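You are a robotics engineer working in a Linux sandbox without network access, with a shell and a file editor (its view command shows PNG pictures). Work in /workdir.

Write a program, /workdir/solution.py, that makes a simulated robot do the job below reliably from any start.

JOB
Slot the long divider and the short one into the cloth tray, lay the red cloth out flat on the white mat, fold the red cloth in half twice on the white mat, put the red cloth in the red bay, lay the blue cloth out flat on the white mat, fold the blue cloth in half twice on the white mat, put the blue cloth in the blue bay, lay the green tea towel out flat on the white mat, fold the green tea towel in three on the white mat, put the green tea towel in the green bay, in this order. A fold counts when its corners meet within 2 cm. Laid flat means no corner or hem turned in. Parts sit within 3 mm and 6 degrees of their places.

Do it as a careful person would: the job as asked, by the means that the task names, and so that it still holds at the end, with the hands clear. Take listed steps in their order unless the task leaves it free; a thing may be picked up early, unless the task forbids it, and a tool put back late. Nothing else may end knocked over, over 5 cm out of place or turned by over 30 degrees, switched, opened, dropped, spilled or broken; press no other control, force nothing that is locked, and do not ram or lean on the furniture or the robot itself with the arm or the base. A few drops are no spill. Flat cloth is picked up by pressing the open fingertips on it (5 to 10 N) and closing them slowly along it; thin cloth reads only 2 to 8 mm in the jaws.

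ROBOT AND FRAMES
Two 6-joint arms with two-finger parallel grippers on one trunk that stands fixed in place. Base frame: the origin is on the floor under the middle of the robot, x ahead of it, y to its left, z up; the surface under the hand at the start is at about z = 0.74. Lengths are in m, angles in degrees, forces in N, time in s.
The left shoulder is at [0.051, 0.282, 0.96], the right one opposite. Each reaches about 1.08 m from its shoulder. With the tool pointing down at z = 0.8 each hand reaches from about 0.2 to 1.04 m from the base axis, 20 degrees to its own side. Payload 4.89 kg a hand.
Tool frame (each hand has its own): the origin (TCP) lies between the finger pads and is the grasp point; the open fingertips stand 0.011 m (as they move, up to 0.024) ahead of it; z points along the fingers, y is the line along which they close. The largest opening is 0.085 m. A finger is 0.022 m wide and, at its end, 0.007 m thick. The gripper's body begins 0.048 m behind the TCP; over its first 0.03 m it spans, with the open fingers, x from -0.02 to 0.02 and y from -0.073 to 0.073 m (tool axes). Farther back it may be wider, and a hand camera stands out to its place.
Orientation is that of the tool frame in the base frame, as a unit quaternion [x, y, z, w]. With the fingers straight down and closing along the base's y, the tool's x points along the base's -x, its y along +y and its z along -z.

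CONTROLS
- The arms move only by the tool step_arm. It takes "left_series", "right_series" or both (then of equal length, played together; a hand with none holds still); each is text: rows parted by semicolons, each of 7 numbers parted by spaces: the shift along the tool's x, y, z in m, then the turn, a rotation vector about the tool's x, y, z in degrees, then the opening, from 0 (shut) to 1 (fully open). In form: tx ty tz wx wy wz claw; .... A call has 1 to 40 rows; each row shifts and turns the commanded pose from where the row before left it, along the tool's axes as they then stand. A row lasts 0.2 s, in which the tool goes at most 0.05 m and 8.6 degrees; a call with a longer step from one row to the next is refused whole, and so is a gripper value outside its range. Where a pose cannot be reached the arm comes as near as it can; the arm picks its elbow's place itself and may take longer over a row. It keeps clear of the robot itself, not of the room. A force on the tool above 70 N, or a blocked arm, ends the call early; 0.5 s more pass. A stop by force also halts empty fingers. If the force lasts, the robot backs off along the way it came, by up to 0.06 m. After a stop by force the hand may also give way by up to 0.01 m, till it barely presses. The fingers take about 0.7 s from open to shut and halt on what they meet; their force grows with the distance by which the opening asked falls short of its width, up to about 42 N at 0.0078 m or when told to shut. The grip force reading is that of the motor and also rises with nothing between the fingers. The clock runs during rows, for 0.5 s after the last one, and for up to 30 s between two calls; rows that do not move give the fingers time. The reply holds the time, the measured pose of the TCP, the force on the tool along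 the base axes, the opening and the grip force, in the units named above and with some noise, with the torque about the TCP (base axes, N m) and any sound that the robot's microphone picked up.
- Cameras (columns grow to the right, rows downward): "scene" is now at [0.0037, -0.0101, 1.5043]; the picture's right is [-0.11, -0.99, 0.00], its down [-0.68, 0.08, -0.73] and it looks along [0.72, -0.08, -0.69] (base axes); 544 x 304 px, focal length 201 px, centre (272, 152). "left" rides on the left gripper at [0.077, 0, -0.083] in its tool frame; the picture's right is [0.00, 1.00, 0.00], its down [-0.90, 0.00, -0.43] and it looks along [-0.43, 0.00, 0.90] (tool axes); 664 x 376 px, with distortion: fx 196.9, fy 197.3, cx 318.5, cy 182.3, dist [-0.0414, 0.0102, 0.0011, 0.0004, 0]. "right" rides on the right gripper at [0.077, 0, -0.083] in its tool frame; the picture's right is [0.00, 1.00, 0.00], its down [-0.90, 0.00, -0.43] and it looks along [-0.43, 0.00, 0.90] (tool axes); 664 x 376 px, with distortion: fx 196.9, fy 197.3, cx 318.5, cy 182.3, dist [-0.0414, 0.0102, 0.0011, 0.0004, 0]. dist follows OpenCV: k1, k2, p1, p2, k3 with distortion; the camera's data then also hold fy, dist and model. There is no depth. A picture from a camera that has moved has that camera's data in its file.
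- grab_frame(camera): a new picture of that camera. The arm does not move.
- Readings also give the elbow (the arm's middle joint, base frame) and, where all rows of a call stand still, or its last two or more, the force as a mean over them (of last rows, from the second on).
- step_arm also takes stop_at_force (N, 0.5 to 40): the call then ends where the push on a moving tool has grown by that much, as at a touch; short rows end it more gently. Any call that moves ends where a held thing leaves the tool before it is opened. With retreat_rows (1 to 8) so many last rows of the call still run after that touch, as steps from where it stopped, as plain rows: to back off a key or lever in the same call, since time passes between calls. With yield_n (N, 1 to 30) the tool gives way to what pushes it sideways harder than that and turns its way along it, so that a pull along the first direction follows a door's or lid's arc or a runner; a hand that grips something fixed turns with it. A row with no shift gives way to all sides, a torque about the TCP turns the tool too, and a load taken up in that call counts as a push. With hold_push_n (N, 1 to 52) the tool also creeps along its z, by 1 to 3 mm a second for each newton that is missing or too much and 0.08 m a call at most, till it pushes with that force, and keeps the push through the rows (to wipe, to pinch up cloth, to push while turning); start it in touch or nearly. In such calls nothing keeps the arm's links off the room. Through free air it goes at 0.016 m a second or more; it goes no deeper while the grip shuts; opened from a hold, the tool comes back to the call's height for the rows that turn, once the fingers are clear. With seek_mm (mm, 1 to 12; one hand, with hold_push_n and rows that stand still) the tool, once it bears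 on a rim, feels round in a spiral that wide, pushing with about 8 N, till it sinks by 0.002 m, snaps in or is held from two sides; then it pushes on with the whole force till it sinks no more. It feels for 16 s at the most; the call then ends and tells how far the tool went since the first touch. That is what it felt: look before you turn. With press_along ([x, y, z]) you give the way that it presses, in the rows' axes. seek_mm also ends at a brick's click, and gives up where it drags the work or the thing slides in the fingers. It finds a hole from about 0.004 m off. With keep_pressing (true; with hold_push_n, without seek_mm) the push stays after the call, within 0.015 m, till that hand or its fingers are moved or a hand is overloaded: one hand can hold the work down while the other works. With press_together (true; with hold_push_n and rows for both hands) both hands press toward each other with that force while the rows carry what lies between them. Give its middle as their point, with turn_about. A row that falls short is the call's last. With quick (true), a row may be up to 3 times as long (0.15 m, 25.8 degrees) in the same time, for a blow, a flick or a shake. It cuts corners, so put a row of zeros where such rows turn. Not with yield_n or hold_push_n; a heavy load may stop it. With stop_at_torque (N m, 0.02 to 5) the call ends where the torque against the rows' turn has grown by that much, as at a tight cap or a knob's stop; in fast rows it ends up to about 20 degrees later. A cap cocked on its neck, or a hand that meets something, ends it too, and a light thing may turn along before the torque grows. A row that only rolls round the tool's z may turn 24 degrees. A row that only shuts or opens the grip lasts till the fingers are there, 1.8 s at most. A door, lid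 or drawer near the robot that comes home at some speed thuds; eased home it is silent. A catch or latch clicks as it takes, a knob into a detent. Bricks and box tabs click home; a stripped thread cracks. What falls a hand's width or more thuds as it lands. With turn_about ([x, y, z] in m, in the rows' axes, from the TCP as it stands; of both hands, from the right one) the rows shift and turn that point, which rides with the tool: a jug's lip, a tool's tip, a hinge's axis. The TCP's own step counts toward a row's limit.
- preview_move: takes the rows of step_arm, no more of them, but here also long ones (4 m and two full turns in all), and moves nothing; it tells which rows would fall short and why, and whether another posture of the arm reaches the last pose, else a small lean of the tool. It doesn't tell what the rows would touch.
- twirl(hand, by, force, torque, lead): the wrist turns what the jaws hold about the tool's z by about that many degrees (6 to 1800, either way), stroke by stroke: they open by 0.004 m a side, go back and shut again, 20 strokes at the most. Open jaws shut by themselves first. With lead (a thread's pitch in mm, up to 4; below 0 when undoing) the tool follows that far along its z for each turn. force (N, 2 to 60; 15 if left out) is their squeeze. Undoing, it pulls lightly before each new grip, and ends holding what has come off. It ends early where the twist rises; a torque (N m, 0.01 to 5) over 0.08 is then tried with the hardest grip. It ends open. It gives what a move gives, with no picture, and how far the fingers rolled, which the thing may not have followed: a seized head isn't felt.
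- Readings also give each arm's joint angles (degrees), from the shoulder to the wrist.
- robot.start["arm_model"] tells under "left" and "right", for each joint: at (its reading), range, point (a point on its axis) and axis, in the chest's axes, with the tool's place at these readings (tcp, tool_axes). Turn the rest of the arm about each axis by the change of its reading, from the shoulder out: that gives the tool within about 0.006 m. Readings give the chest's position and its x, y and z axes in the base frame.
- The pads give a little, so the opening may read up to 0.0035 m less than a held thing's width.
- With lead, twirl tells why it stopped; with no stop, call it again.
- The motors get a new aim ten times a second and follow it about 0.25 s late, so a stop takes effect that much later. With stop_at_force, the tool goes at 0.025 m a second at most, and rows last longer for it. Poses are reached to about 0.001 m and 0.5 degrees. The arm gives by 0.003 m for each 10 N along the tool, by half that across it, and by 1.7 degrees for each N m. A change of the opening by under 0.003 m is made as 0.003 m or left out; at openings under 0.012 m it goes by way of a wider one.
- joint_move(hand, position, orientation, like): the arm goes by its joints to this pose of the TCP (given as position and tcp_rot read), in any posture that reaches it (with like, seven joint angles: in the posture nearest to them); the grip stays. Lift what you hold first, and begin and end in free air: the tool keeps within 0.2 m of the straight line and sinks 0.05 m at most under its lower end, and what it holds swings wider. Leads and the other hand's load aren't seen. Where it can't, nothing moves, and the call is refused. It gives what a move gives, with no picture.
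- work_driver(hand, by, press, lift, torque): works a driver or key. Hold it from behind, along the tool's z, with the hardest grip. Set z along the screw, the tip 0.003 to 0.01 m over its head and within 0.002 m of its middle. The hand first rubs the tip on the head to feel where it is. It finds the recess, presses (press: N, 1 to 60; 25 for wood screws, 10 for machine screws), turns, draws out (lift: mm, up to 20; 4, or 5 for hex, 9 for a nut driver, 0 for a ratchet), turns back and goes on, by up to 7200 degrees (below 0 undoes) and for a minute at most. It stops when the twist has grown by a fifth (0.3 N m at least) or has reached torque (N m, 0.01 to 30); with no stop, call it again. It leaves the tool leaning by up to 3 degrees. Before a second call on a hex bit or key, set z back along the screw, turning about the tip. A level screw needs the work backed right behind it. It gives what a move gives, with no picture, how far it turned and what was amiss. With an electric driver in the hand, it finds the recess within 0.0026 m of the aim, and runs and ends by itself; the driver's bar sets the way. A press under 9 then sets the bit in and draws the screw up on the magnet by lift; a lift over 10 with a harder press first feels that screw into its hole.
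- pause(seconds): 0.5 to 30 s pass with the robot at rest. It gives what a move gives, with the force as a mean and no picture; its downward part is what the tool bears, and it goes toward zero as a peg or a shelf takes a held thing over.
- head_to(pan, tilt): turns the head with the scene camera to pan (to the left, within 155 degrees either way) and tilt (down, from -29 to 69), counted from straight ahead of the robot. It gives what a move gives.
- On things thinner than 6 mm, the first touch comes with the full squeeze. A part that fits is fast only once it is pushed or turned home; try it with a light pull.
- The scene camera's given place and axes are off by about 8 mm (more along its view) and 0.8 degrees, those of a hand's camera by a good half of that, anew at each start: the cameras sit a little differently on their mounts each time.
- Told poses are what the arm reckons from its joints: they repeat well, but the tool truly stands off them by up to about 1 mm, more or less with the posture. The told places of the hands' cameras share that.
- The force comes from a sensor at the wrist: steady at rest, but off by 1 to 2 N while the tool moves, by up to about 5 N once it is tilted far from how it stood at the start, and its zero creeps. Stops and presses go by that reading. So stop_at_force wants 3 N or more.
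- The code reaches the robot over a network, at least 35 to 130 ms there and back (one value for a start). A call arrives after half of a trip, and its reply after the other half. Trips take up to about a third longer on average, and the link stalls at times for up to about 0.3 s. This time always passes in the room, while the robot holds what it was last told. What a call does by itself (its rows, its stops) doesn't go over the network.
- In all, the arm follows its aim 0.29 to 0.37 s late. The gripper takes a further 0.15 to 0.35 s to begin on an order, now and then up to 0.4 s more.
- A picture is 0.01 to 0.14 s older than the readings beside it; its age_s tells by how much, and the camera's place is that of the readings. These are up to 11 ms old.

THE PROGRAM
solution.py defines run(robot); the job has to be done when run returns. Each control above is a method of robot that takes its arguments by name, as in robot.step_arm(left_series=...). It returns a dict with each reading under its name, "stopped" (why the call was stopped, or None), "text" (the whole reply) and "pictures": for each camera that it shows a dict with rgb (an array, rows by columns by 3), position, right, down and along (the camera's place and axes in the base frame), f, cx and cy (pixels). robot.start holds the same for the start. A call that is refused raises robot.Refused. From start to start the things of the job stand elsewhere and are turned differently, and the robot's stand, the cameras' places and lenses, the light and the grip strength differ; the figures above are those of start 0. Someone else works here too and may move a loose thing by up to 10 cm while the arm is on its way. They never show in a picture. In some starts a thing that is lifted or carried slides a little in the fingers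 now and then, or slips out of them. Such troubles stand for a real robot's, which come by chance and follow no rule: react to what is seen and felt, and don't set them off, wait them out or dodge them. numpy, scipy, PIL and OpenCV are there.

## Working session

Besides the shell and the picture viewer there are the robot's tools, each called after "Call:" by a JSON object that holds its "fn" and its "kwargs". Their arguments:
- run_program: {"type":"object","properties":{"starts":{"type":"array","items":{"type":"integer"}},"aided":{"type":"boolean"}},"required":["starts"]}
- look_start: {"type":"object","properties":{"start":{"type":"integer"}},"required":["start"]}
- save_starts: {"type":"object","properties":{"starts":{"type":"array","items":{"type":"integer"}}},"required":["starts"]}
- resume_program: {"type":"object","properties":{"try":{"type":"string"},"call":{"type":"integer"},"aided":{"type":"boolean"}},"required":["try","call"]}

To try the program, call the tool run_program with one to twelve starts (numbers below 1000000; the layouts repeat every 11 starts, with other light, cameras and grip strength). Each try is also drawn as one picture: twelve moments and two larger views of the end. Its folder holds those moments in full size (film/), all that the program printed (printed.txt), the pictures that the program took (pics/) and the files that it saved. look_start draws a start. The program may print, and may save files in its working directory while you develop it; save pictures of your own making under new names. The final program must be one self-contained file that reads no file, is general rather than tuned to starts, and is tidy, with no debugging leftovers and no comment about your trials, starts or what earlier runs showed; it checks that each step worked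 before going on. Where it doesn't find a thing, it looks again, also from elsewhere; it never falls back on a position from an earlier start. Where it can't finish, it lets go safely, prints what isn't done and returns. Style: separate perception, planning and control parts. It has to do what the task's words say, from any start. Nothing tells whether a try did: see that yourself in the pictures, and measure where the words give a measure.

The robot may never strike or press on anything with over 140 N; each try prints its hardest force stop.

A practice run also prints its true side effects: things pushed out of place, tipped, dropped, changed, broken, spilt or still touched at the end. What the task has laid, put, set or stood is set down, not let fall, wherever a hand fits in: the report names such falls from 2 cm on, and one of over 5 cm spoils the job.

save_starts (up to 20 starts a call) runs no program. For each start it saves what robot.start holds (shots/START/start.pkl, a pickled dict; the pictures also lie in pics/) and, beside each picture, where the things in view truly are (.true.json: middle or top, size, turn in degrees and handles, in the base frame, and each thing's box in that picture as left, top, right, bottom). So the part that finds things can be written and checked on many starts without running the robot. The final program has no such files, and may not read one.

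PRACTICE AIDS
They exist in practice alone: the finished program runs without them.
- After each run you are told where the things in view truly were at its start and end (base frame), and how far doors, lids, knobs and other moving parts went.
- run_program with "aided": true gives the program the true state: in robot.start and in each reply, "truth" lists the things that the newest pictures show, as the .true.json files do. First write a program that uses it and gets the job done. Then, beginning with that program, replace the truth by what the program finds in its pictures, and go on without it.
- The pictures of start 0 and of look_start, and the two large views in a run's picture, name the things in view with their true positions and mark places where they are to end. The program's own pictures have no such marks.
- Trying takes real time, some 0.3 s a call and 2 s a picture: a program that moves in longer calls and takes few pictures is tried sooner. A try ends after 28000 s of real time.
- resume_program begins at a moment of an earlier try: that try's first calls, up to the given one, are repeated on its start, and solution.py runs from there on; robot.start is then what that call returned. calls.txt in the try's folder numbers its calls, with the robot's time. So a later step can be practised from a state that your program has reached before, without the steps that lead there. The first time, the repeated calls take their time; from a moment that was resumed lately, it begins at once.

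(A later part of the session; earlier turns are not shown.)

```bash
cd /workdir; ls dev; wc -l dev/p[0-9]*.py; ls runs | tail -5
```

```text
base0.py
build.sh
dbg.py
devlib.py
draw.py
ed.py
fake.py
fake2.py
kin.py
load.py
mont.py
p0_head.py
p1_geom.py
p2_cam.py
p2b_cloth.py
p2c_bench.py
p2d_parts.py
p3_plan.py
p3a_parts.py
p3b_cloth.py
p4_ctl.py
p4b_mover.py
p4c_parts.py
p5_cloth.py
pstat.py
res.sh
rows.py
seq.py
sum.sh
t1.py
t2.py
x10.py
x11.py
x12.py
x2.py
x3.py
x4.py
x5.py
x6.py
x7.py
x8.py
x9.py
xf.py
   22 dev/p0_head.py
  150 dev/p1_geom.py
   86 dev/p2_cam.py
  160 dev/p2b_cloth.py
  139 dev/p2c_bench.py
  241 dev/p2d_parts.py
  121 dev/p3_plan.py
  180 dev/p3a_parts.py
  251 dev/p3b_cloth.py
   95 dev/p4_ctl.py
   86 dev/p4b_mover.py
  271 dev/p4c_parts.py
  107 dev/p5_cloth.py
 1909 total
016_start8
016_start9
017_start2
018_start2
019_start2
```

```bash
cd /workdir; cat dev/p0_head.py dev/p1_geom.py dev/p2_cam.py dev/p2b_cloth.py
```

```text
"""Slots two dividers into a tray, then spreads, folds and stows three cloths with a two-armed robot.

The file has five parts: geometry, perception, planning, control and the job itself.
Lengths are in metres and angles in degrees, in the robot's base frame.
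"""
import itertools
from dataclasses import dataclass

import cv2
import numpy as np
from scipy import ndimage, optimize
from scipy.spatial.transform import Rotation

SIDES = ("left", "right")
UP = np.array([0.0, 0.0, 1.0])
MAX_OPENING = 0.085
CAMERA_PLACE = np.array([0.077, 0.0, -0.083])       # a hand's camera in its tool frame


class Setback(Exception):
    """A step did not work; it may be tried again."""


# ======================================================================================
# Geometry
# ======================================================================================

def other_side(side):
    return SIDES[side == "left"]


def unit(v):
    v = np.asarray(v, float)
    return v / (np.linalg.norm(v, axis=-1, keepdims=True) + 1e-12)


def length(v):
    return float(np.linalg.norm(v))


def at_height(xy, z):
    return np.array([xy[0], xy[1], z], float)


def heading(angle):
    """The level unit vector at this angle from the base's x axis."""
    return np.array([np.cos(np.radians(angle)), np.sin(np.radians(angle)), 0.0])


def bearing(v):
    return float(np.degrees(np.arctan2(v[1], v[0])))


def wrap(angle, period=360.0):
    return (angle + period / 2) % period - period / 2


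def left_of(v):
    """A plane vector turned by a quarter turn anticlockwise."""
    return np.array([-v[1], v[0]])


def turn(axis, angle):
    return Rotation.from_rotvec(unit(axis) * angle, degrees=True).as_matrix()


def tool_down(yaw=0.0, pitch=0.0, roll=0.0):
    """Fingers down with the camera behind them as seen along yaw; pitch swings the fingers ahead, roll to the left."""
    return Rotation.from_euler("ZYX", [yaw, -pitch, roll], degrees=True).as_matrix() @ np.diag([-1.0, 1.0, -1.0])


def finger_reach(claw):
    """How far the fingertips stand ahead of the TCP at this opening."""
    return np.sqrt(0.057 ** 2 - (claw * MAX_OPENING / 2 - 0.006) ** 2) - 0.0325


def touch_height(R, claw=0.4):
    """How high the TCP stands over a surface when the fingertips touch it."""
    return finger_reach(claw) * abs(R[2, 2]) + 0.009 * abs(R[2, 0]) + 0.006 * abs(R[2, 1])


@dataclass
class Pose:
    p: np.ndarray
    R: np.ndarray

    def __matmul__(self, other):
        if isinstance(other, Pose):
            return Pose(self.p + self.R @ other.p, self.R @ other.R)
        return np.asarray(other, float) @ self.R.T + self.p

    def inverse(self):
        return Pose(-self.R.T @ self.p, self.R.T)

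    def shifted(self, shift):
        return Pose(self.p + shift, self.R)

    def raised(self, height):
        return self.shifted(height * UP)

    def backed(self, distance):
        return self.shifted(-distance * self.R[:, 2])

    def angle_to(self, other):
        return float(np.degrees(np.arccos(np.clip((np.trace(self.R.T @ other.R) - 1) / 2, -1, 1))))

    def towards(self, other, share):
        spin = Rotation.from_matrix(self.R.T @ other.R).as_rotvec()
        return Pose(self.p + share * (other.p - self.p), self.R @ Rotation.from_rotvec(share * spin).as_matrix())


@dataclass
class Posture:
    """How an arm stands: the reach it has to spare, its wrist angles and a hull of balls round its links."""
    slack: float
    wrist_bend: float
    wrist_roll: float
    balls: np.ndarray
    radii: np.ndarray


class ArmModel:
    """Closed-form posture of a six-joint arm with three parallel middle axes, elbow up."""

    HAND_BALLS = np.array([[0, 0, -0.25, 0.048], [0, 0, -0.20, 0.045], [0, 0, -0.15, 0.045], [0, 0, -0.10, 0.042],
                           [0.075, 0, -0.10, 0.03], [0, 0.035, -0.055, 0.025], [0, -0.035, -0.055, 0.025],
                           [0, 0, -0.01, 0.02]])

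    def __init__(self, model, chest):
        points, axes = np.array(model["point"]) + chest, np.array(model["axis"])
        across = unit(axes[1])

        def in_plane(v):
            return length(v - across * (v @ across))

        self.base = points[0]
        self.upper = in_plane(points[3] - points[1])
        self.fore = in_plane(points[4] - points[3])
        self.offset = float((points[5] - self.base) @ across)
        self.wrist = abs(float((points[6] - points[5]) @ axes[5]))
        self.hand = abs(float((np.array(model["tcp"]) + chest - points[5]) @ axes[6]))

    def posture(self, pose):
        axis = pose.R[:, 2]
        centre = pose.p - self.hand * axis
        out = (centre - self.base)[:2]
        swing = np.arctan2(out[1], out[0]) - np.arcsin(np.clip(self.offset / max(length(out), 1e-6), -1, 1))
        ahead = np.array([np.cos(swing), np.sin(swing), 0.0])
        across = np.array([-ahead[1], ahead[0], 0.0])
        link = np.cross(axis, across)
        bend = float(np.degrees(np.arcsin(min(1.0, length(link)))))
        link = unit(link)
        knuckle = centre - self.wrist * link
        forearm_end = knuckle - self.offset * across
        r, z = (forearm_end - self.base) @ ahead, forearm_end[2] - self.base[2]
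        span = np.hypot(r, z)
        lift = np.arctan2(z, r) + np.arccos(
            np.clip((self.upper ** 2 + span ** 2 - self.fore ** 2) / (2 * self.upper * span), -1, 1))
        elbow = self.base + self.upper * (np.cos(lift) * ahead + np.sin(lift) * UP)
        roll = np.degrees(np.arctan2(np.cross(link, pose.R[:, 0]) @ axis, -link @ pose.R[:, 0]))
        balls = np.vstack([np.linspace(self.base, elbow, 5) + self.offset * across,
                           np.linspace(elbow, forearm_end, 6), knuckle, pose @ self.HAND_BALLS[:, :3]])
        radii = np.r_[[0.075] * 5, 0.075, [0.05] * 4, 0.068, 0.06, self.HAND_BALLS[:, 3]]
        slack = min(self.upper + self.fore - span, span - 0.22)
        return Posture(float(slack), bend, float(roll), balls, radii)


def gap_between(a, b):
    """The free distance between two arms' postures."""
    apart = np.linalg.norm(a.balls[:, None] - b.balls[None], axis=2)
    return float((apart - a.radii[:, None] - b.radii[None]).min())


# ======================================================================================
# Perception
# ======================================================================================

def white_balanced(rgb):
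    """The picture scaled so that the whitest of its bright surfaces reads 200 in each channel."""
    coarse = cv2.blur(rgb, (7, 7))[::3, ::3].reshape(-1, 3).astype(float)
    bright = coarse[coarse.min(axis=1) >= 0.78 * np.percentile(coarse.min(axis=1), 97)]
    coolness = bright[:, 2] / (bright[:, 0] + 1)
    plain = coolness <= 1.2 * np.percentile(coolness, 25)
    white = np.median(bright[plain & (coolness >= np.percentile(coolness[plain], 80))], axis=0)
    return (rgb * (200 / np.maximum(white, 20))).astype(np.float32)


class Picture:
    """A picture with its camera model; mount corrects the told place of the camera in its own axes."""

    def __init__(self, data, mount=None):
        self.rgb = white_balanced(np.asarray(data["rgb"]))
        axes = np.array([data["right"], data["down"], data["along"]], float).T
        self.told = Pose(np.array(data["position"], float), Rotation.from_matrix(axes).as_matrix())
        self.pose = self.told if mount is None else self.told @ mount
        self.focal = np.array([data["f"], data.get("fy", data["f"])], float)
        self.centre = np.array([data["cx"], data["cy"]], float)
        self.dist = np.array(data.get("dist", [0.0] * 5), float)

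    def _distort(self, q):
        k1, k2, p1, p2, k3 = self.dist
        x, y = q[..., 0], q[..., 1]
        r2 = np.minimum(x * x + y * y, 5.0)
        gain = 1 + r2 * (k1 + r2 * (k2 + r2 * k3))
        return np.stack([x * gain + 2 * p1 * x * y + p2 * (r2 + 2 * x * x),
                         y * gain + p1 * (r2 + 2 * y * y) + 2 * p2 * x * y], -1)

    def project(self, points, pose=None):
        pose = pose or self.pose
        local = (np.asarray(points, float) - pose.p) @ pose.R
        return self._distort(local[..., :2] / np.maximum(local[..., 2:], 1e-4)) * self.focal + self.centre

    def rays(self, pixels):
        seen = (np.asarray(pixels, float) - self.centre) / self.focal
        q = seen.copy()
        for _ in range(12):
            q += seen - self._distort(q)
        return unit(np.concatenate([q, np.ones_like(q[..., :1])], -1)) @ self.pose.R.T

    def on_plane(self, pixels, z):
        rays = self.rays(pixels)
        return self.pose.p + rays * ((z - self.pose.p[2]) / np.minimum(rays[..., 2:], -1e-3))

    def sample(self, image, points, outside=0.0):
        """The values of an image of this picture's size where these points (rows by columns by 3) show."""
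        px = self.project(points).astype(np.float32)
        return cv2.remap(image.astype(np.float32), px[..., 0], px[..., 1], cv2.INTER_LINEAR,
                         borderMode=cv2.BORDER_CONSTANT, borderValue=(outside,) * 4)


class Grid:
    """A square raster on a level plane; rows run along x and columns along y."""

    def __init__(self, centre, half, cell):
        self.cell = cell
        self.count = int(round(2 * half / cell))
        self.origin = np.asarray(centre[:2], float) - half

    def points(self, z):
        x, y = np.meshgrid(np.arange(self.count), np.arange(self.count), indexing="ij")
        return np.stack([self.origin[0] + x * self.cell, self.origin[1] + y * self.cell, np.full(x.shape, z)], -1)

    def to_world(self, pixels):
        return self.origin + np.asarray(pixels, float)[..., ::-1] * self.cell

    def to_pixels(self, xy):
        return ((np.asarray(xy, float)[..., :2] - self.origin) / self.cell)[..., ::-1]


def colour_score(rgb, colour):
    """How strongly each pixel of a white-balanced picture shows red, green or blue; above 1 it counts as that colour."""
    r, g, b = np.moveaxis(cv2.GaussianBlur(rgb, (0, 0), 0.7), -1, 0)
    if colour == "red":
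        return (r - np.maximum(g, b) - 1.5 * np.maximum(g - b - 0.06 * r, 0)) / (8 + 0.24 * np.minimum(r, 95))
    if colour == "green":
        return (g - np.maximum(r, 0.5 * (r + b)) - 2 * np.maximum(b - g, 0)) / (4 + 0.14 * np.minimum(g, 70))
    return (b - 0.5 * (r + g) - 2 * np.maximum(g - b, 0)) / (6 + 0.15 * np.minimum(b, 90))


# --- Cloth ---------------------------------------------------------------------------

FREE_ROWS = 195     # a hand's picture shows no part of its own open gripper above this row


def unhidden(picture):
    """Where a hand's picture is not covered by its own black gripper."""
    bright = cv2.GaussianBlur(picture.rgb.max(axis=2), (0, 0), 1.0)
    tinted = np.maximum.reduce([colour_score(picture.rgb, c) for c in ("red", "green", "blue")]) > 1
    hidden = (bright < 110) & ~tinted
    hidden[:FREE_ROWS] = False
    hidden = cv2.morphologyEx(hidden.astype(np.uint8), cv2.MORPH_OPEN, np.ones((5, 5), np.uint8))
    return cv2.dilate(hidden, np.ones((7, 7), np.uint8)) == 0


def colour_map(pictures, colour, grid, z):
    """The colour's score on a level plane: the least of the pictures that show a place, 0 where none does."""
    points = grid.points(z)
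    scores = [np.where(p.sample(unhidden(p), points) > 0.99, p.sample(colour_score(p.rgb, colour), points), np.inf)
              for p in pictures]
    score = np.min(scores, axis=0)
    return np.where(np.isfinite(score), score, 0.0), np.isfinite(score)


@dataclass
class Edge:
    """A straight stretch of an outline, by its first and last index."""
    first: int
    last: int
    middle: np.ndarray
    along: np.ndarray


@dataclass
class Corner:
    """Where two edges of an outline meet; arms holds the points along which it runs on smoothly, behind and ahead."""
    at: np.ndarray
    inward: np.ndarray
    angle: float
    bluntness: float
    arms: tuple

    @property
    def likeness(self):
        """From 0 to 1, how much it looks like one of the cloth's own corners lying open."""
        shorter = min(length(arm[-1] - self.at) for arm in self.arms)
        return float(np.exp(-((self.angle - 90) / 24) ** 2) * np.interp(self.bluntness, [0.004, 0.016], [1, 0.2])
                     * np.interp(shorter, [0.025, 0.08], [0.5, 1]))


class Outline:
    """The outline of a cloth seen from above, as points 1 mm apart that run anticlockwise."""

    def __init__(self, mask, grid, whole):
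        self.mask, self.grid, self.whole = mask, grid, whole
        contour = max(cv2.findContours(mask.astype(np.uint8), cv2.RETR_EXTERNAL, cv2.CHAIN_APPROX_NONE)[0], key=len)
        points = ndimage.gaussian_filter1d(grid.to_world(contour[:, 0]), 1.5, axis=0, mode="wrap")
        if cv2.contourArea(points.astype(np.float32), oriented=True) < 0:
            points = points[::-1]
        points = np.vstack([points, points[:1]])
        run = np.r_[0, np.cumsum(np.linalg.norm(np.diff(points, axis=0), axis=1))]
        marks = np.arange(0, run[-1], 0.001)
        self.points = np.stack([np.interp(marks, run, points[:, k]) for k in (0, 1)], -1)
        self.area = float(mask.sum()) * grid.cell ** 2
        self.centre = grid.to_world(np.argwhere(mask).mean(axis=0)[::-1])

    def stretch(self, first, last):
        """The points from one index to another, going round."""
        count = len(self.points)
        return self.points[np.arange(first, first + (last - first) % count + 1) % count]

    def covers(self, xy):
        px = np.clip(np.round(self.grid.to_pixels(xy)).astype(int), 0, self.grid.count - 1)
        return self.mask[px[..., 1], px[..., 0]]

    def edges(self):
        knots = cv2.approxPolyDP((self.points * 1000).astype(np.float32), 4.0, True)[:, 0] / 1000
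        knots = sorted(int(np.argmin(np.linalg.norm(self.points - k, axis=1))) for k in knots)
        found = []
        for first, last in zip(knots, np.roll(knots, -1)):
            part = self.stretch(first, last)
            if len(part) >= 24:
                part = part[len(part) // 8:-len(part) // 8]
                along = np.linalg.svd(part - part.mean(axis=0), full_matrices=False)[2][0]
                found.append(Edge(first, int(last), part.mean(axis=0), along * np.sign(along @ (part[-1] - part[0]))))
        return found

    def corners(self):
        edges, count = self.edges(), len(self.points)

        def joint(k):
            a, b = edges[k % len(edges)], edges[(k + 1) % len(edges)]
            return wrap(bearing(b.along) - bearing(a.along)), (b.first - a.last) % count

        def smooth(k):
            return abs(joint(k)[0]) < 24 and joint(k)[1] < 24

        found = []
        for k, (a, b) in enumerate(zip(edges, edges[1:] + edges[:1])):
            bend, gap = joint(k)
            if not 45 < bend < 160 or gap > 60:
                continue
            back = next((n for n in range(len(edges)) if not smooth(k - 1 - n)), 0)
            on = next((n for n in range(len(edges)) if not smooth(k + 1 + n)), 0)
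            apex = a.middle + a.along * ((b.middle - a.middle) @ left_of(b.along)) / (a.along @ left_of(b.along))
            miss = np.linalg.norm(self.points - apex, axis=1).min()
            arms = (self.stretch(edges[(k - back) % len(edges)].first, a.last)[::-1],
                    self.stretch(b.first, edges[(k + 1 + on) % len(edges)].last))
            inward = unit(b.along - a.along)
            found.append(Corner(apex + inward * max(0.0, miss - 0.004), inward, 180 - bend, float(miss), arms))
        return found

    def quad(self):
        """The four corners, anticlockwise, of the straight-sided shape that fits the outline best."""
        corners = cv2.boxPoints(cv2.minAreaRect(self.points.astype(np.float32) * 1000)).astype(float) / 1000
        if cv2.contourArea(corners.astype(np.float32), oriented=True) < 0:
            corners = corners[::-1]
        for _ in range(2):
            along = unit(np.roll(corners, -1, axis=0) - corners)
            nearest = np.argmin([abs((self.points - c) @ left_of(u)) for c, u in zip(corners, along)], axis=0)
            lines = []
            for k in range(4):
                part = self.points[nearest == k]
                part = part[len(part) // 10:] if len(part) > 10 else corners[[k, (k + 1) % 4]]
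                fit = cv2.fitLine((part * 1000).astype(np.float32), cv2.DIST_HUBER, 0, 0.01, 0.01)[:, 0].astype(float)
                lines.append((fit[2:] / 1000, fit[:2] if abs(fit[:2] @ along[k]) > 0.9 else along[k]))
            corners = np.array([p + u * ((q - p) @ left_of(v)) / (u @ left_of(v))
                                for (p, u), (q, v) in zip(lines[-1:] + lines[:-1], lines)])
        return corners

    def ends(self):
        """The two points that lie farthest apart."""
        hull = cv2.convexHull(self.points.astype(np.float32))[:, 0].astype(float)
        apart = np.linalg.norm(hull[:, None] - hull[None], axis=2)
        return hull[list(np.unravel_index(apart.argmax(), apart.shape))]


def find_outline(pictures, colour, near, z, shun=None):
    """The largest patch of this colour around a place, leaving out the places that shun tells; None if there is none."""
    grid = Grid(near, 0.3, 0.001)
    score, seen = colour_map(pictures, colour, grid, z)
    mask = score > 1
    if shun is not None:
        mask &= ~shun(grid.points(z))
    mask = cv2.morphologyEx(mask.astype(np.uint8), cv2.MORPH_CLOSE, np.ones((3, 3), np.uint8))
    labels, count = ndimage.label(ndimage.binary_fill_holes(mask))
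    if count == 0:
        return None
    index = np.arange(1, count + 1)
    areas = ndimage.sum(mask, labels, index) * grid.cell ** 2
    away = np.linalg.norm(np.array(ndimage.center_of_mass(labels > 0, labels, index)) - grid.count / 2, axis=1) * grid.cell
    best = int(np.argmax(areas * np.exp(-(away / 0.2) ** 2)))
    if areas[best] < 0.003:
        return None
    mask = labels == best + 1
    seen[[0, -1]] = seen[:, [0, -1]] = False
    rim = cv2.dilate(mask.astype(np.uint8), np.ones((5, 5), np.uint8)) > 0
    return Outline(mask, grid, whole=(rim & ~mask & ~seen).sum() < 25)
```

```bash
cd /workdir; cat dev/p2c_bench.py dev/p3_plan.py dev/p3b_cloth.py
```

```text
# --- Bench ---------------------------------------------------------------------------

TABLE_Z, MAT_THICKNESS, MAT_SIZE = 0.74, 0.002, (0.29, 0.38)
WALL_FROM_MAT = 0.56        # the side wall stands this far to the right of the mat's middle


@dataclass
class Bench:
    """Where the fixed things of the job lie."""
    mat: np.ndarray
    yaw: float
    mat_size: np.ndarray
    mat_z: float
    edge_x: float

    def local(self, xy):
        """Places as ahead of and to the left of the mat's middle."""
        return (np.asarray(xy, float)[..., :2] - self.mat) @ turn(UP, self.yaw)[:2, :2]

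    def on_mat(self, xy, margin=0.0):
        return (abs(self.local(xy)) < self.mat_size / 2 + margin).all(axis=-1)

    def height_at(self, xy):
        return self.mat_z - (0.0 if self.on_mat(xy, 0.02) else MAT_THICKNESS)

    def corners(self):
        """The mat's corners, anticlockwise."""
        return self.mat + (self.mat_size / 2 * [[1, 1], [-1, 1], [-1, -1], [1, -1]]) @ turn(UP, self.yaw)[:2, :2].T


def whiteness(picture):
    """From 0 to 1, how far a pixel is the mat's white rather than the table's buff or anything dark."""
    r, _, b = np.moveaxis(cv2.GaussianBlur(picture.rgb, (0, 0), 1.5), -1, 0)
    bright, coolness = np.clip((np.minimum(r, b) - 110) / 40, 0, 1), b / (r + 1)
    buff = np.percentile(coolness[bright > 0.5], 20)
    return np.clip((coolness / buff - 1.03) / 0.06, 0, 1) * bright


def find_mat(pictures):
    """The bench as far as pictures from high above tell it, or None if they show no mat."""
    grid, best = Grid((0.75, 0.0), 0.9, 0.005), (0.0, None, None)
    points = grid.points(TABLE_Z)
    weights = [(p.sample(unhidden(p), points) > 0.99) / np.linalg.norm(points - p.pose.p, axis=2) ** 4 for p in pictures]
    seen = (sum(weights) > 0).astype(np.float32)
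    white = (sum(w * p.sample(whiteness(p), points) for w, p in zip(weights, pictures)) / (sum(weights) + 1e-9))
    cells = Grid((0.0025, 0.0025), 0.3025, grid.cell).points(0.0)

    def mean_over(shape):
        kernel = (shape / shape.sum()).astype(np.float32)
        return cv2.filter2D(white.astype(np.float32), -1, kernel) / np.maximum(cv2.filter2D(seen, -1, kernel), 0.6)

    for yaw in np.arange(-20, 21, 2.0):
        shape = Bench(np.zeros(2), yaw, np.array(MAT_SIZE), TABLE_Z, 0.0)
        inner = shape.on_mat(cells)
        score = mean_over(inner) - 0.8 * mean_over(shape.on_mat(cells, 0.03) & ~inner)
        if score.max() > best[0]:
            best = (score.max(), grid.to_world(cv2.minMaxLoc(score)[3]), yaw)
    score, mat, yaw = best
    return Bench(mat, yaw, np.array(MAT_SIZE), TABLE_Z + MAT_THICKNESS, mat[0] - 0.168) if score > 0.4 else None


def peak_near(profile, index):
    """The place of a peak between the samples of a profile."""
    a, b, c = profile[index - 1:index + 2]
    return index + float(np.clip(0.5 * (a - c) / min(a - 2 * b + c, -1e-9), -1, 1))


def mat_edge_pixels(picture, bench, search):
    """(pixel, number of the side) for places where this picture shows the mat's edge, within search of where it is due."""
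    found, corners = [], bench.corners()
    free = unhidden(picture)
    across = np.arange(-search - 0.008, search + 0.008, 0.0005)
    for k in range(4):
        a, b = corners[k], corners[(k + 1) % 4]
        along, out = unit(b - a), -left_of(unit(b - a))
        for run in np.arange(0.02, length(b - a) - 0.019, 0.015):
            xy = a + (run + np.linspace(-0.007, 0.007, 9))[:, None, None] * along + across[None, :, None] * out
            points = np.dstack([xy, np.full(xy.shape[:2], bench.mat_z)])
            if length(points[4, 0] - picture.pose.p) > 0.55:
                continue
            strip = picture.sample(picture.rgb, points).mean(axis=0)
            seen = picture.sample(free, points).min(axis=0) > 0.99
            fall = -ndimage.gaussian_filter1d(np.log(strip[:, 2] + 1), 3.0, order=1)
            inner, outer = np.roll(strip, 13, axis=0), np.roll(strip, -13, axis=0)
            cooling = inner[:, 2] / (inner[:, 0] + 1) - outer[:, 2] / (outer[:, 0] + 1)
            fits = ((cooling > 0.04) & (cooling < 0.25) & (outer.min(axis=1) > 0.62 * inner.min(axis=1))
                    & (inner.min(axis=1) > 110) & np.roll(seen, 13) & np.roll(seen, -13))
            fits[:15] = fits[-15:] = False
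            index = int(np.argmax(fall * fits))
            if fits[index] and fall[index] > 0.004 and fall[index] >= fall[index - 1:index + 2].max():
                place = a + run * along + np.interp(peak_near(fall, index), np.arange(len(across)), across) * out
                found.append((picture.project(at_height(place, bench.mat_z)), k))
    return found


def small_pose(numbers):
    return Pose(np.array(numbers[:3]), Rotation.from_rotvec(numbers[3:6], degrees=True).as_matrix())


def calibrate(views, bench):
    """Fits the mounts of the hands' cameras and the mat's place to pictures of its edges.

    views holds a list of pictures for each hand. Returns the mounts, the bench and the mean misfit of the edges.
    """
    def unpack(x):
        mounts = {side: small_pose(x[6 * k:6 * k + 6]) for k, side in enumerate(SIDES)}
        return mounts, Bench(x[12:14], x[14], x[15:17], x[17], x[12] - 0.168)

    def misfits(x, sightings):
        mounts, bench = unpack(x)
        corners = bench.corners()
        outward = np.array([-left_of(unit(corners[(k + 1) % 4] - corners[k])) for k in range(4)])
        misses = []
        for side, told, rays, edge in sightings:
            pose = told @ mounts[side]
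            rays = rays @ pose.R.T
            facing = ((pose.p[:2] - corners[edge]) * outward[edge]).sum(axis=1) > 0
            hits = pose.p + rays * ((bench.mat_z - 0.6 * MAT_THICKNESS * facing - pose.p[2]) / rays[:, 2])[:, None]
            misses.append(((hits[:, :2] - corners[edge]) * outward[edge]).sum(axis=1))
        return np.concatenate(misses)

    x = start = np.r_[np.zeros(12), bench.mat, bench.yaw, bench.mat_size, bench.mat_z]
    spread = np.r_[([0.006] * 3 + [0.6] * 3) * 2, 0.03, 0.03, 3, 0.003, 0.003, 0.0003]
    for search in (0.035, 0.008, 0.004):
        mounts, bench = unpack(x)
        sightings = []
        for side, picture in ((side, picture) for side in views for picture in views[side]):
            picture.pose = picture.told @ mounts[side]
            found = mat_edge_pixels(picture, bench, search)
            if found:
                pixels, edge = (np.array(column) for column in zip(*found))
                sightings.append((side, picture.told, picture.rays(pixels) @ picture.pose.R, edge))
        if sum(len(sighting[3]) for sighting in sightings) < 120:
            return mounts, bench, np.inf
        x = optimize.least_squares(lambda x: np.r_[misfits(x, sightings) / (search / 6), (x - start) / spread], x,
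                                   x_scale=spread, loss="soft_l1").x
    return *unpack(x), float(np.median(abs(misfits(x, sightings))))


# ======================================================================================
# Planning
# ======================================================================================

def tilted(yaw, tilt):
    """The tool turned by yaw about the vertical, then with its fingers swung by the level vector tilt (degrees)."""
    return Rotation.from_rotvec([tilt[1], -tilt[0], 0], degrees=True).as_matrix() @ tool_down(yaw)


def yaw_and_tilt(R):
    tilt = unit(R[:2, 2]) * np.degrees(np.arccos(np.clip(-R[2, 2], -1, 1)))
    return bearing(-(Rotation.from_rotvec([-tilt[1], tilt[0], 0], degrees=True).as_matrix() @ R)[:, 0]), tilt


class Reach:
    """Finds poses and ways that the arms can take without meeting each other or the side wall."""

    def __init__(self, arms):
        self.arms = arms
        self.wall_y = -np.inf

    def outward(self, side, p):
        """The bearing of the arm's plane when its hand is over this place."""
        arm = self.arms[side]
        out = (np.asarray(p) - arm.base[:len(p)])[:2]
        return bearing(out) - np.degrees(np.arcsin(np.clip(arm.offset / length(out), -1, 1)))

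    def wall_gap(self, posture):
        return float((posture.balls[5:, 1] - posture.radii[5:]).min() - self.wall_y)

    def fits(self, side, pose, slack=0.006):
        posture = self.arms[side].posture(pose)
        return (posture.slack >= slack and posture.wrist_bend >= 22 and abs(posture.wrist_roll) <= 169
                and self.wall_gap(posture) >= 0.004)

    def lean(self, side, pose, slack=0.012):
        """The pose leant by the least that lets the arm take it, or None."""
        yaw, tilt = yaw_and_tilt(pose.R)
        far = 72 * unit((pose.p - self.arms[side].base)[:2])
        for _ in range(50):
            pose = Pose(pose.p, tilted(yaw, tilt))
            if self.fits(side, pose, slack):
                return pose
            posture = self.arms[side].posture(pose)
            tilt = tilt + 2.0 * (unit(far - tilt) if posture.slack < slack or posture.wrist_bend < 22 else np.array([0, -1]))
            if length(tilt) > 80:
                break
        return None

    def apart(self, poses):
        return gap_between(*(self.arms[s].posture(poses[s]) for s in SIDES))

    def blend(self, side, a, b, share):
        """A pose between two others that keeps the wrist inside its range of roll."""
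        (yaw_a, tilt_a), (yaw_b, tilt_b) = yaw_and_tilt(a.R), yaw_and_tilt(b.R)
        out_a, out_b = self.outward(side, a.p), self.outward(side, b.p)
        yaw_a, yaw_b = out_a + wrap(yaw_a - out_a), out_b + wrap(yaw_b - out_b)
        return Pose(a.p + share * (b.p - a.p), tilted(yaw_a + share * (yaw_b - yaw_a), tilt_a + share * (tilt_b - tilt_a)))

    def way(self, start, goal, clearance=0.0):
        """Way points for the hands in goal from the poses in start, leant where they must be; None if there is no way."""
        count = 1
        for side in goal:
            samples = [self.blend(side, start[side], goal[side], k / 4) for k in range(5)]
            swing = sum(a.angle_to(b) for a, b in zip(samples, samples[1:]))
            count = max(count, int(np.ceil(max(swing / 24, length(goal[side].p - start[side].p) / 0.09))))
        clearance = min(clearance, self.apart(start) - 0.004, self.apart({**start, **goal}) - 0.004)
        points = []
        for k in range(1, count):
            poses = {s: self.lean(s, self.blend(s, start[s], goal[s], k / count), 0.006) for s in goal}
            if None in poses.values() or self.apart({**start, **poses}) < clearance:
                return None
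            points.append(poses)
        return points + [dict(goal)]

    def turns(self, start, goal, clearance):
        """A way for both hands together, else for one after the other."""
        points = self.way(start, goal, clearance)
        for first, second in itertools.permutations(goal, 2):
            if points is None:
                half = {**start, first: goal[first]}
                if self.apart(half) >= clearance:
                    parts = self.way(start, {first: goal[first]}, clearance), self.way(half, {second: goal[second]}, clearance)
                    points = None if None in parts else parts[0] + parts[1]
        return points

    def drawn_back(self, poses, distance):
        """The poses lifted and drawn towards their own shoulders."""
        back = {}
        for side, pose in poses.items():
            home = self.arms[side].base[:2] * [1, 1.3] + [0.25, 0]
            xy = pose.p[:2] + min(distance, length(home - pose.p[:2]) - 0.15) * unit(home - pose.p[:2])
            back[side] = self.lean(side, Pose(at_height(xy, max(pose.p[2], 0.92)), pose.R)) or pose
        return back

    def route(self, start, goal, clearance=0.015):
        """A way from start to goal: straight if that is free, else by way of places nearer the shoulders."""
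        points = self.turns(start, goal, clearance)
        for distance in (0.12, 0.25):
            if points is None:
                stops = [start, self.drawn_back(start, distance), self.drawn_back({**start, **goal}, distance), {**start, **goal}]
                parts = [self.turns(a, b, clearance) for a, b in zip(stops, stops[1:])]
                points = None if None in parts else sum(parts, [])
        return points

    def clear_above(self, side, pose, z):
        """Whether all of the arm but its fingertips stays above this height."""
        posture = self.arms[side].posture(pose)
        return (posture.balls[5:-1, 2] - posture.radii[5:-1]).min() > z

    def viewpoint(self, side, target, bearings, other, distance=0.24, steepness=55):
        """A pose whose camera looks down on the target along the first of these bearings that can be had, or None."""
        for extra, flatter, yaw in itertools.product((0.0, 0.06, 0.14), (0, 10, 20), bearings):
            R = tool_down(yaw, max(0.0, 90 - steepness + flatter - 16))
            sight = tool_down(yaw, 90 - steepness + flatter)[:, 2]
            pose = Pose(target - (distance + extra) * sight - R @ CAMERA_PLACE, R)
            if (self.fits(side, pose, 0.012) and self.clear_above(side, pose, TABLE_Z + 0.1)
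                    and pose.p[2] > TABLE_Z + 0.09 and self.apart({side: pose, other_side(side): other}) > 0.035):
                return pose
        return None

# --- Spreading -----------------------------------------------------------------------

LAYER = 0.001                           # the thickness of one layer of cloth
HEM_INSET, SIDE_INSET = 0.015, 0.015    # a corner is pinched this far from the hem that is lifted and from the other one


@dataclass
class Cloth:
    name: str
    colour: str
    long: float
    short: float

    @property
    def diagonal(self):
        return float(np.hypot(self.long, self.short))


@dataclass
class Hold:
    """Two places by which to lift a cloth, so that it hangs by drop and can be drawn down towards outward."""
    kind: str
    places: tuple
    outward: np.ndarray
    drop: float
    promise: float = 1.0
    layers: int = 1
    claw: float = 0.4
    slide: float = 0.0

    @property
    def ridge(self):
        return self.outward if self.kind == "one" else left_of(self.outward)


def hem_holds(outline, cloth):
    """Holds by a corner and a place along one of its hems; a whole hem with both its corners promises most."""
    corners, holds = outline.corners(), []
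    for corner, way in itertools.product(corners, (0, 1)):
        arm, hand = corner.arms[way], 2 * way - 1
        reach = np.linalg.norm(arm - corner.at, axis=1)
        other = min(corners, key=lambda c: length(c.at - arm[-1]))
        if length(other.at - arm[-1]) > 0.04 or other is corner:
            other = None
        span = length(other.at - corner.at) if other else reach[-1]
        hem, drop = min((cloth.long, cloth.short), (cloth.short, cloth.long), key=lambda size: abs(size[0] - span))
        first = unit(arm[min(30, len(arm) - 1)] - corner.at)
        place = corner.at + SIDE_INSET * first + HEM_INSET * hand * left_of(first)
        if other and min(corner.likeness, other.likeness) > 0.25 and -0.03 < span - hem < 0.015 and way == 1:
            last = unit(arm[-min(30, len(arm))] - other.at)
            places = (place, other.at + SIDE_INSET * last - HEM_INSET * left_of(last))
            sides = [length(c.arms[k][-1] - c.at) for c, k in ((corner, 0), (other, 1))]
            promise = 1.2 + 2 * corner.likeness * other.likeness * np.interp(hem - span, [0.008, 0.03], [1, 0.5])
            holds.append(Hold("hem", places, -left_of(unit(other.at - corner.at)), drop - HEM_INSET, promise + min(sides)))
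        far = min(reach[-1] - 0.012, max(0.72 * reach[-1], 0.14), 0.75 * cloth.long)
        if far > 0.105 and reach[-1] < cloth.long + 0.025:
            k = int(np.argmin(abs(reach - far)))
            normal = hand * left_of(unit(arm[min(k + 10, len(arm) - 1)] - arm[max(k - 10, 0)]))
            places = (place, arm[k] + HEM_INSET * normal)
            promise = corner.likeness * np.interp(far, [0.10, 0.15], [0.6, 1.0])
            holds.append(Hold("part", places, -hand * left_of(unit(places[1] - place)), cloth.long - HEM_INSET, promise))
    return holds


def inside_end(outline, end):
    """A place to pinch just inside a pointed end of the outline."""
    cells = outline.grid.to_world(np.argwhere(outline.mask)[:, ::-1])
    return end + 0.026 * unit(cells[np.linalg.norm(cells - end, axis=1) < 0.04].mean(axis=0) - end)


def tip_holds(outline, cloth):
    """Holds by a pointed end, which is likely a corner, and a place on the outline some way along."""
    holds, count = [], len(outline.points)
    for end, hand in itertools.product(outline.ends(), (1, -1)):
        first = int(np.argmin(np.linalg.norm(outline.points - end, axis=1)))
        arm = outline.points[(first + hand * np.arange(300)) % count]
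        reach = np.linalg.norm(arm - end, axis=1)
        for far in (0.14, 0.17):
            k = int(np.argmax(reach > far))
            if 15 < k < len(arm) - 15:
                along = unit(arm[k + 12] - arm[k - 12])
                places = (inside_end(outline, end), arm[k] + HEM_INSET * hand * left_of(along))
                promise = 0.45 * np.interp(far / (0.001 * k), [0.8, 0.98], [0.4, 1]) * max(0.0, along @ unit(arm[k] - end))
                holds.append(Hold("part", places, -hand * left_of(unit(places[1] - places[0])), cloth.long - HEM_INSET, promise))
    return holds


def single_holds(outline, cloth, promise):
    """Holds with one hand by a corner or an end; the cloth then hangs out to its opposite corner."""
    holds = []
    for corner in outline.corners():
        holds.append(Hold("one", (corner.at + 0.026 * corner.inward,), -corner.inward, cloth.diagonal - 0.03,
                          promise * (0.4 + 0.6 * corner.likeness)))
    for end in outline.ends():
        place = inside_end(outline, end)
        holds.append(Hold("one", (place,), unit(end - place), cloth.diagonal - 0.03, 0.5 * promise))
    return holds


def nearest_leg(points, place):
    """The index of the point that comes next for something at this place on the way through the points."""
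    misses = [length(place - a) + length(b - place) - length(b - a) for a, b in zip(points, points[1:])]
    return int(np.argmin(misses)) + 1 if misses and min(misses) < 0.01 else 0


class Rig:
    """The hands that hold a cloth, moved as one: by their middle, the fingertips' height and how far they have turned."""

    def __init__(self, reach, spots):
        self.reach, self.spots = reach, spots
        self.middle = np.mean([pose.p[:2] for pose in spots.values()], axis=0)
        self.span = 2 * length(next(iter(spots.values())).p[:2] - self.middle)

    def poses(self, middle, z, spin):
        """The hands' poses, or None if the arms cannot take them."""
        poses = {}
        for side, spot in self.spots.items():
            xy = middle + (turn(UP, spin)[:2, :2] @ unit(spot.p[:2] - self.middle)) * self.span / 2
            pose = Pose(at_height(xy, z), turn(UP, spin) @ spot.R)
            for _ in range(2):
                pose = pose and self.reach.lean(side, Pose(at_height(xy, z + touch_height(pose.R)), pose.R), 0.008)
            if pose is None:
                return None
            poses[side] = pose
        return poses if len(poses) == 1 or self.reach.apart(poses) > 0.018 else None

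    def path(self, steps):
        """The poses for a list of (middle, z, spin), or None if one cannot be taken or a wrist would overturn."""
        path, last = [], None
        for step in steps:
            poses = self.poses(*step)
            if poses is None:
                return None
            rolls = np.array([self.reach.arms[s].posture(p).wrist_roll for s, p in poses.items()])
            if last is not None and abs(rolls - last).max() > 120:
                return None
            path.append(poses)
            last = rolls
        return path


@dataclass
class Move:
    """A planned lift and lay: the pinch poses, the steps up to where the cloth hangs and the steps down from there."""
    hold: Hold
    spots: dict
    rise: list
    fall: list
    cost: float


class ClothPlanner:
    """Chooses how the hands pinch a hold and along which way they lay the cloth down on the mat."""

    def __init__(self, reach, bench):
        self.reach, self.bench = reach, bench

    def pinch_poses(self, side, place, hold):
        """(cost, pose, posture) for pinching up the ridge of a hold at one of its places, the best first."""
        found, z = [], self.bench.height_at(place) + LAYER * (hold.layers - 1)
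        skews = (0,) if hold.kind in ("crease", "edge") else (0, 12, -12, 24, -24)
        for skew, flip in itertools.product(skews, (0, 180)):
            for pitch in (0, 10, -10, 20, -20, 30, -30, 40, -40):
                R = tool_down(bearing(hold.ridge) + skew + flip, pitch)
                pose = Pose(at_height(place, z + touch_height(R, hold.claw)), R)
                if self.reach.fits(side, pose) and self.reach.fits(side, pose.backed(0.05)):
                    posture = self.reach.arms[side].posture(pose)
                    found.append(((skew / 25) ** 2 + (pitch / 35) ** 2 + (posture.wrist_roll / 400) ** 2, pose, posture))
        return sorted(found, key=lambda option: option[0])

    def pinch_choices(self, hold, sides):
        """(cost, poses, wrist rolls) for the given hands at the places of a hold, the best first."""
        places = dict(zip(sides, hold.places))
        options = [self.pinch_poses(side, place, hold)[:36] for side, place in places.items()]
        choices = []
        for both in itertools.product(*options):
            if len(both) == 1 or gap_between(both[0][2], both[1][2]) > 0.025:
                choices.append((sum(o[0] for o in both), dict(zip(places, (o[1] for o in both))),
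                                np.array([o[2].wrist_roll for o in both])))
        return sorted(choices, key=lambda choice: choice[0])

    def lays(self, hold):
        """(cost, bearing of the draw, middle of the laid cloth) for the ways to lay a hold down."""
        bench = self.bench
        width = length(hold.places[-1] - hold.places[0]) + 2 * SIDE_INSET
        if hold.kind == "one":
            draws = {90: 0, -90: 0, 60: 0.3, -60: 0.3, 120: 0.3, -120: 0.3, 0: 0.8}
        elif hold.kind in ("crease", "edge"):
            draws = {0: 0, 180: 0.1, 90: 0, -90: 0}
        elif hold.kind == "hem":
            draws = {0: 0, 180: 0.5, 90: 0.6, -90: 0.6, 30: 2, -30: 2, 150: 2, -150: 2, 60: 2.2, -60: 2.2}
        else:
            draws = {0: 0, 180: 0.2, 90: 0.3, -90: 0.3, 30: 0.3, -30: 0.3, 150: 0.4, -150: 0.4, 60: 0.4, -60: 0.4}
        for draw, cost in draws.items():
            sideways = abs(np.sin(np.radians(draw)))
            extent = sideways * (hold.drop + HEM_INSET) + np.sqrt(1 - sideways ** 2) * max(width, 0.2)
            room = max(0.0, (bench.mat_size[1] - extent) / 2 - 0.008)
            best = np.clip(-0.02 - bench.mat[1], -room, room)
            for shift, extra in ((best, 0), (np.clip(best + 0.04, -room, room + 0.04), 0.3), (max(best - 0.04, -room), 0.3)):
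                yield cost + extra, bench.yaw + draw, bench.mat + shift * heading(bench.yaw + 90)[:2]

    def steps(self, hold, rig, body, draw, centre):
        """The steps of the rig: up over the cloth's body and round, then down while drawing the cloth over the mat."""
        z, hang = self.bench.mat_z, hold.drop - 0.01
        spin, ahead = wrap(draw - bearing(hold.outward)), heading(draw)[:2]
        end = centre + ahead * (hold.drop / 2 - 0.022)
        start = end - ahead * (hang + (0.085 if hold.kind != "one" else 0.0))
        top = z + hang + 0.03
        over = np.array([np.clip(body[0], self.bench.edge_x + 0.08, self.bench.mat[0]), body[1]])
        over = (over + rig.middle) / 2 if over[0] < rig.middle[0] else over
        hanging = np.array([np.clip(start[0], self.bench.edge_x + 0.07, self.bench.mat[0]), start[1]])
        rise = [(rig.middle + (over - rig.middle) * k ** 2, z + (top - z) * k, 0.0) for k in (0.15, 0.4, 0.7, 1.0)]
        count = max(2, int(abs(spin) / 20) + 1, int(length(hanging - over) / 0.08) + 1)
        rise += [(over + (hanging - over) * k / count, top, spin * k / count) for k in range(1, count + 1)]
        off_edge = start[0] < self.bench.edge_x - 0.02
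        knee = start + ahead * (0.11 if hold.kind != "one" else 0.03)
        fall = [(start, top, spin), (start, z + hang + (-0.03 if off_edge else 0.012), spin)]
        fall += [(knee + (end - knee) * k, z + (hang - 0.028) * (1 - k) + 0.009 * k, spin) for k in np.linspace(0, 1, 4)]
        return rise, fall

    def strain(self, points):
        """How hard it will be to put a hand on each of two points."""
        return min(max(length(p - self.reach.arms[s].base[:2]) for s, p in zip(sides, points)) for sides in (SIDES, SIDES[::-1]))

    def plan(self, hold, body, cloth):
        """The cheapest Move for this hold, or None."""
        best = None
        for sides in itertools.permutations(SIDES, len(hold.places)):
            choices = self.pinch_choices(hold, sides)
            for lay_cost, draw, centre in sorted(self.lays(hold), key=lambda lay: lay[0]):
                spin = wrap(draw - bearing(hold.outward))
                cost = lay_cost + (spin / 130) ** 2
                if hold.kind == "part":
                    aside = turn(UP, spin)[:2, :2] @ unit(hold.places[0] - hold.places[1]) * 0.07
                    cost += 12 * max(0.0, self.strain([centre + aside + k * heading(draw)[:2] for k in (-0.11, 0.11)]) - 0.92)
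                usable = [c for c in choices if abs(c[2] + spin).max() < 165][:2]
                for pinch_cost, spots, _ in usable if abs(spin) < 150 or len(sides) == 1 else ():
                    if best and cost + pinch_cost >= best.cost:
                        break
                    rig = Rig(self.reach, spots)
                    rise, fall = self.steps(hold, rig, body, draw, centre)
                    path = rig.path(fall[::-1]) and rig.path(rise + fall)
                    rig.span = cloth.diagonal - 0.05 if hold.kind == "ends" else rig.span
                    if path and (hold.kind != "ends" or rig.path(rise[-1:] + fall)):
                        leaning = sum(yaw_and_tilt(pose.R)[1] @ heading(draw)[:2] for pose in path[-1].values())
                        total = cost + pinch_cost + (min(leaning, 0) / 50) ** 2
                        if best is None or total < best.cost:
                            best = Move(hold, spots, rise, fall, total)
                        break
        return best
```

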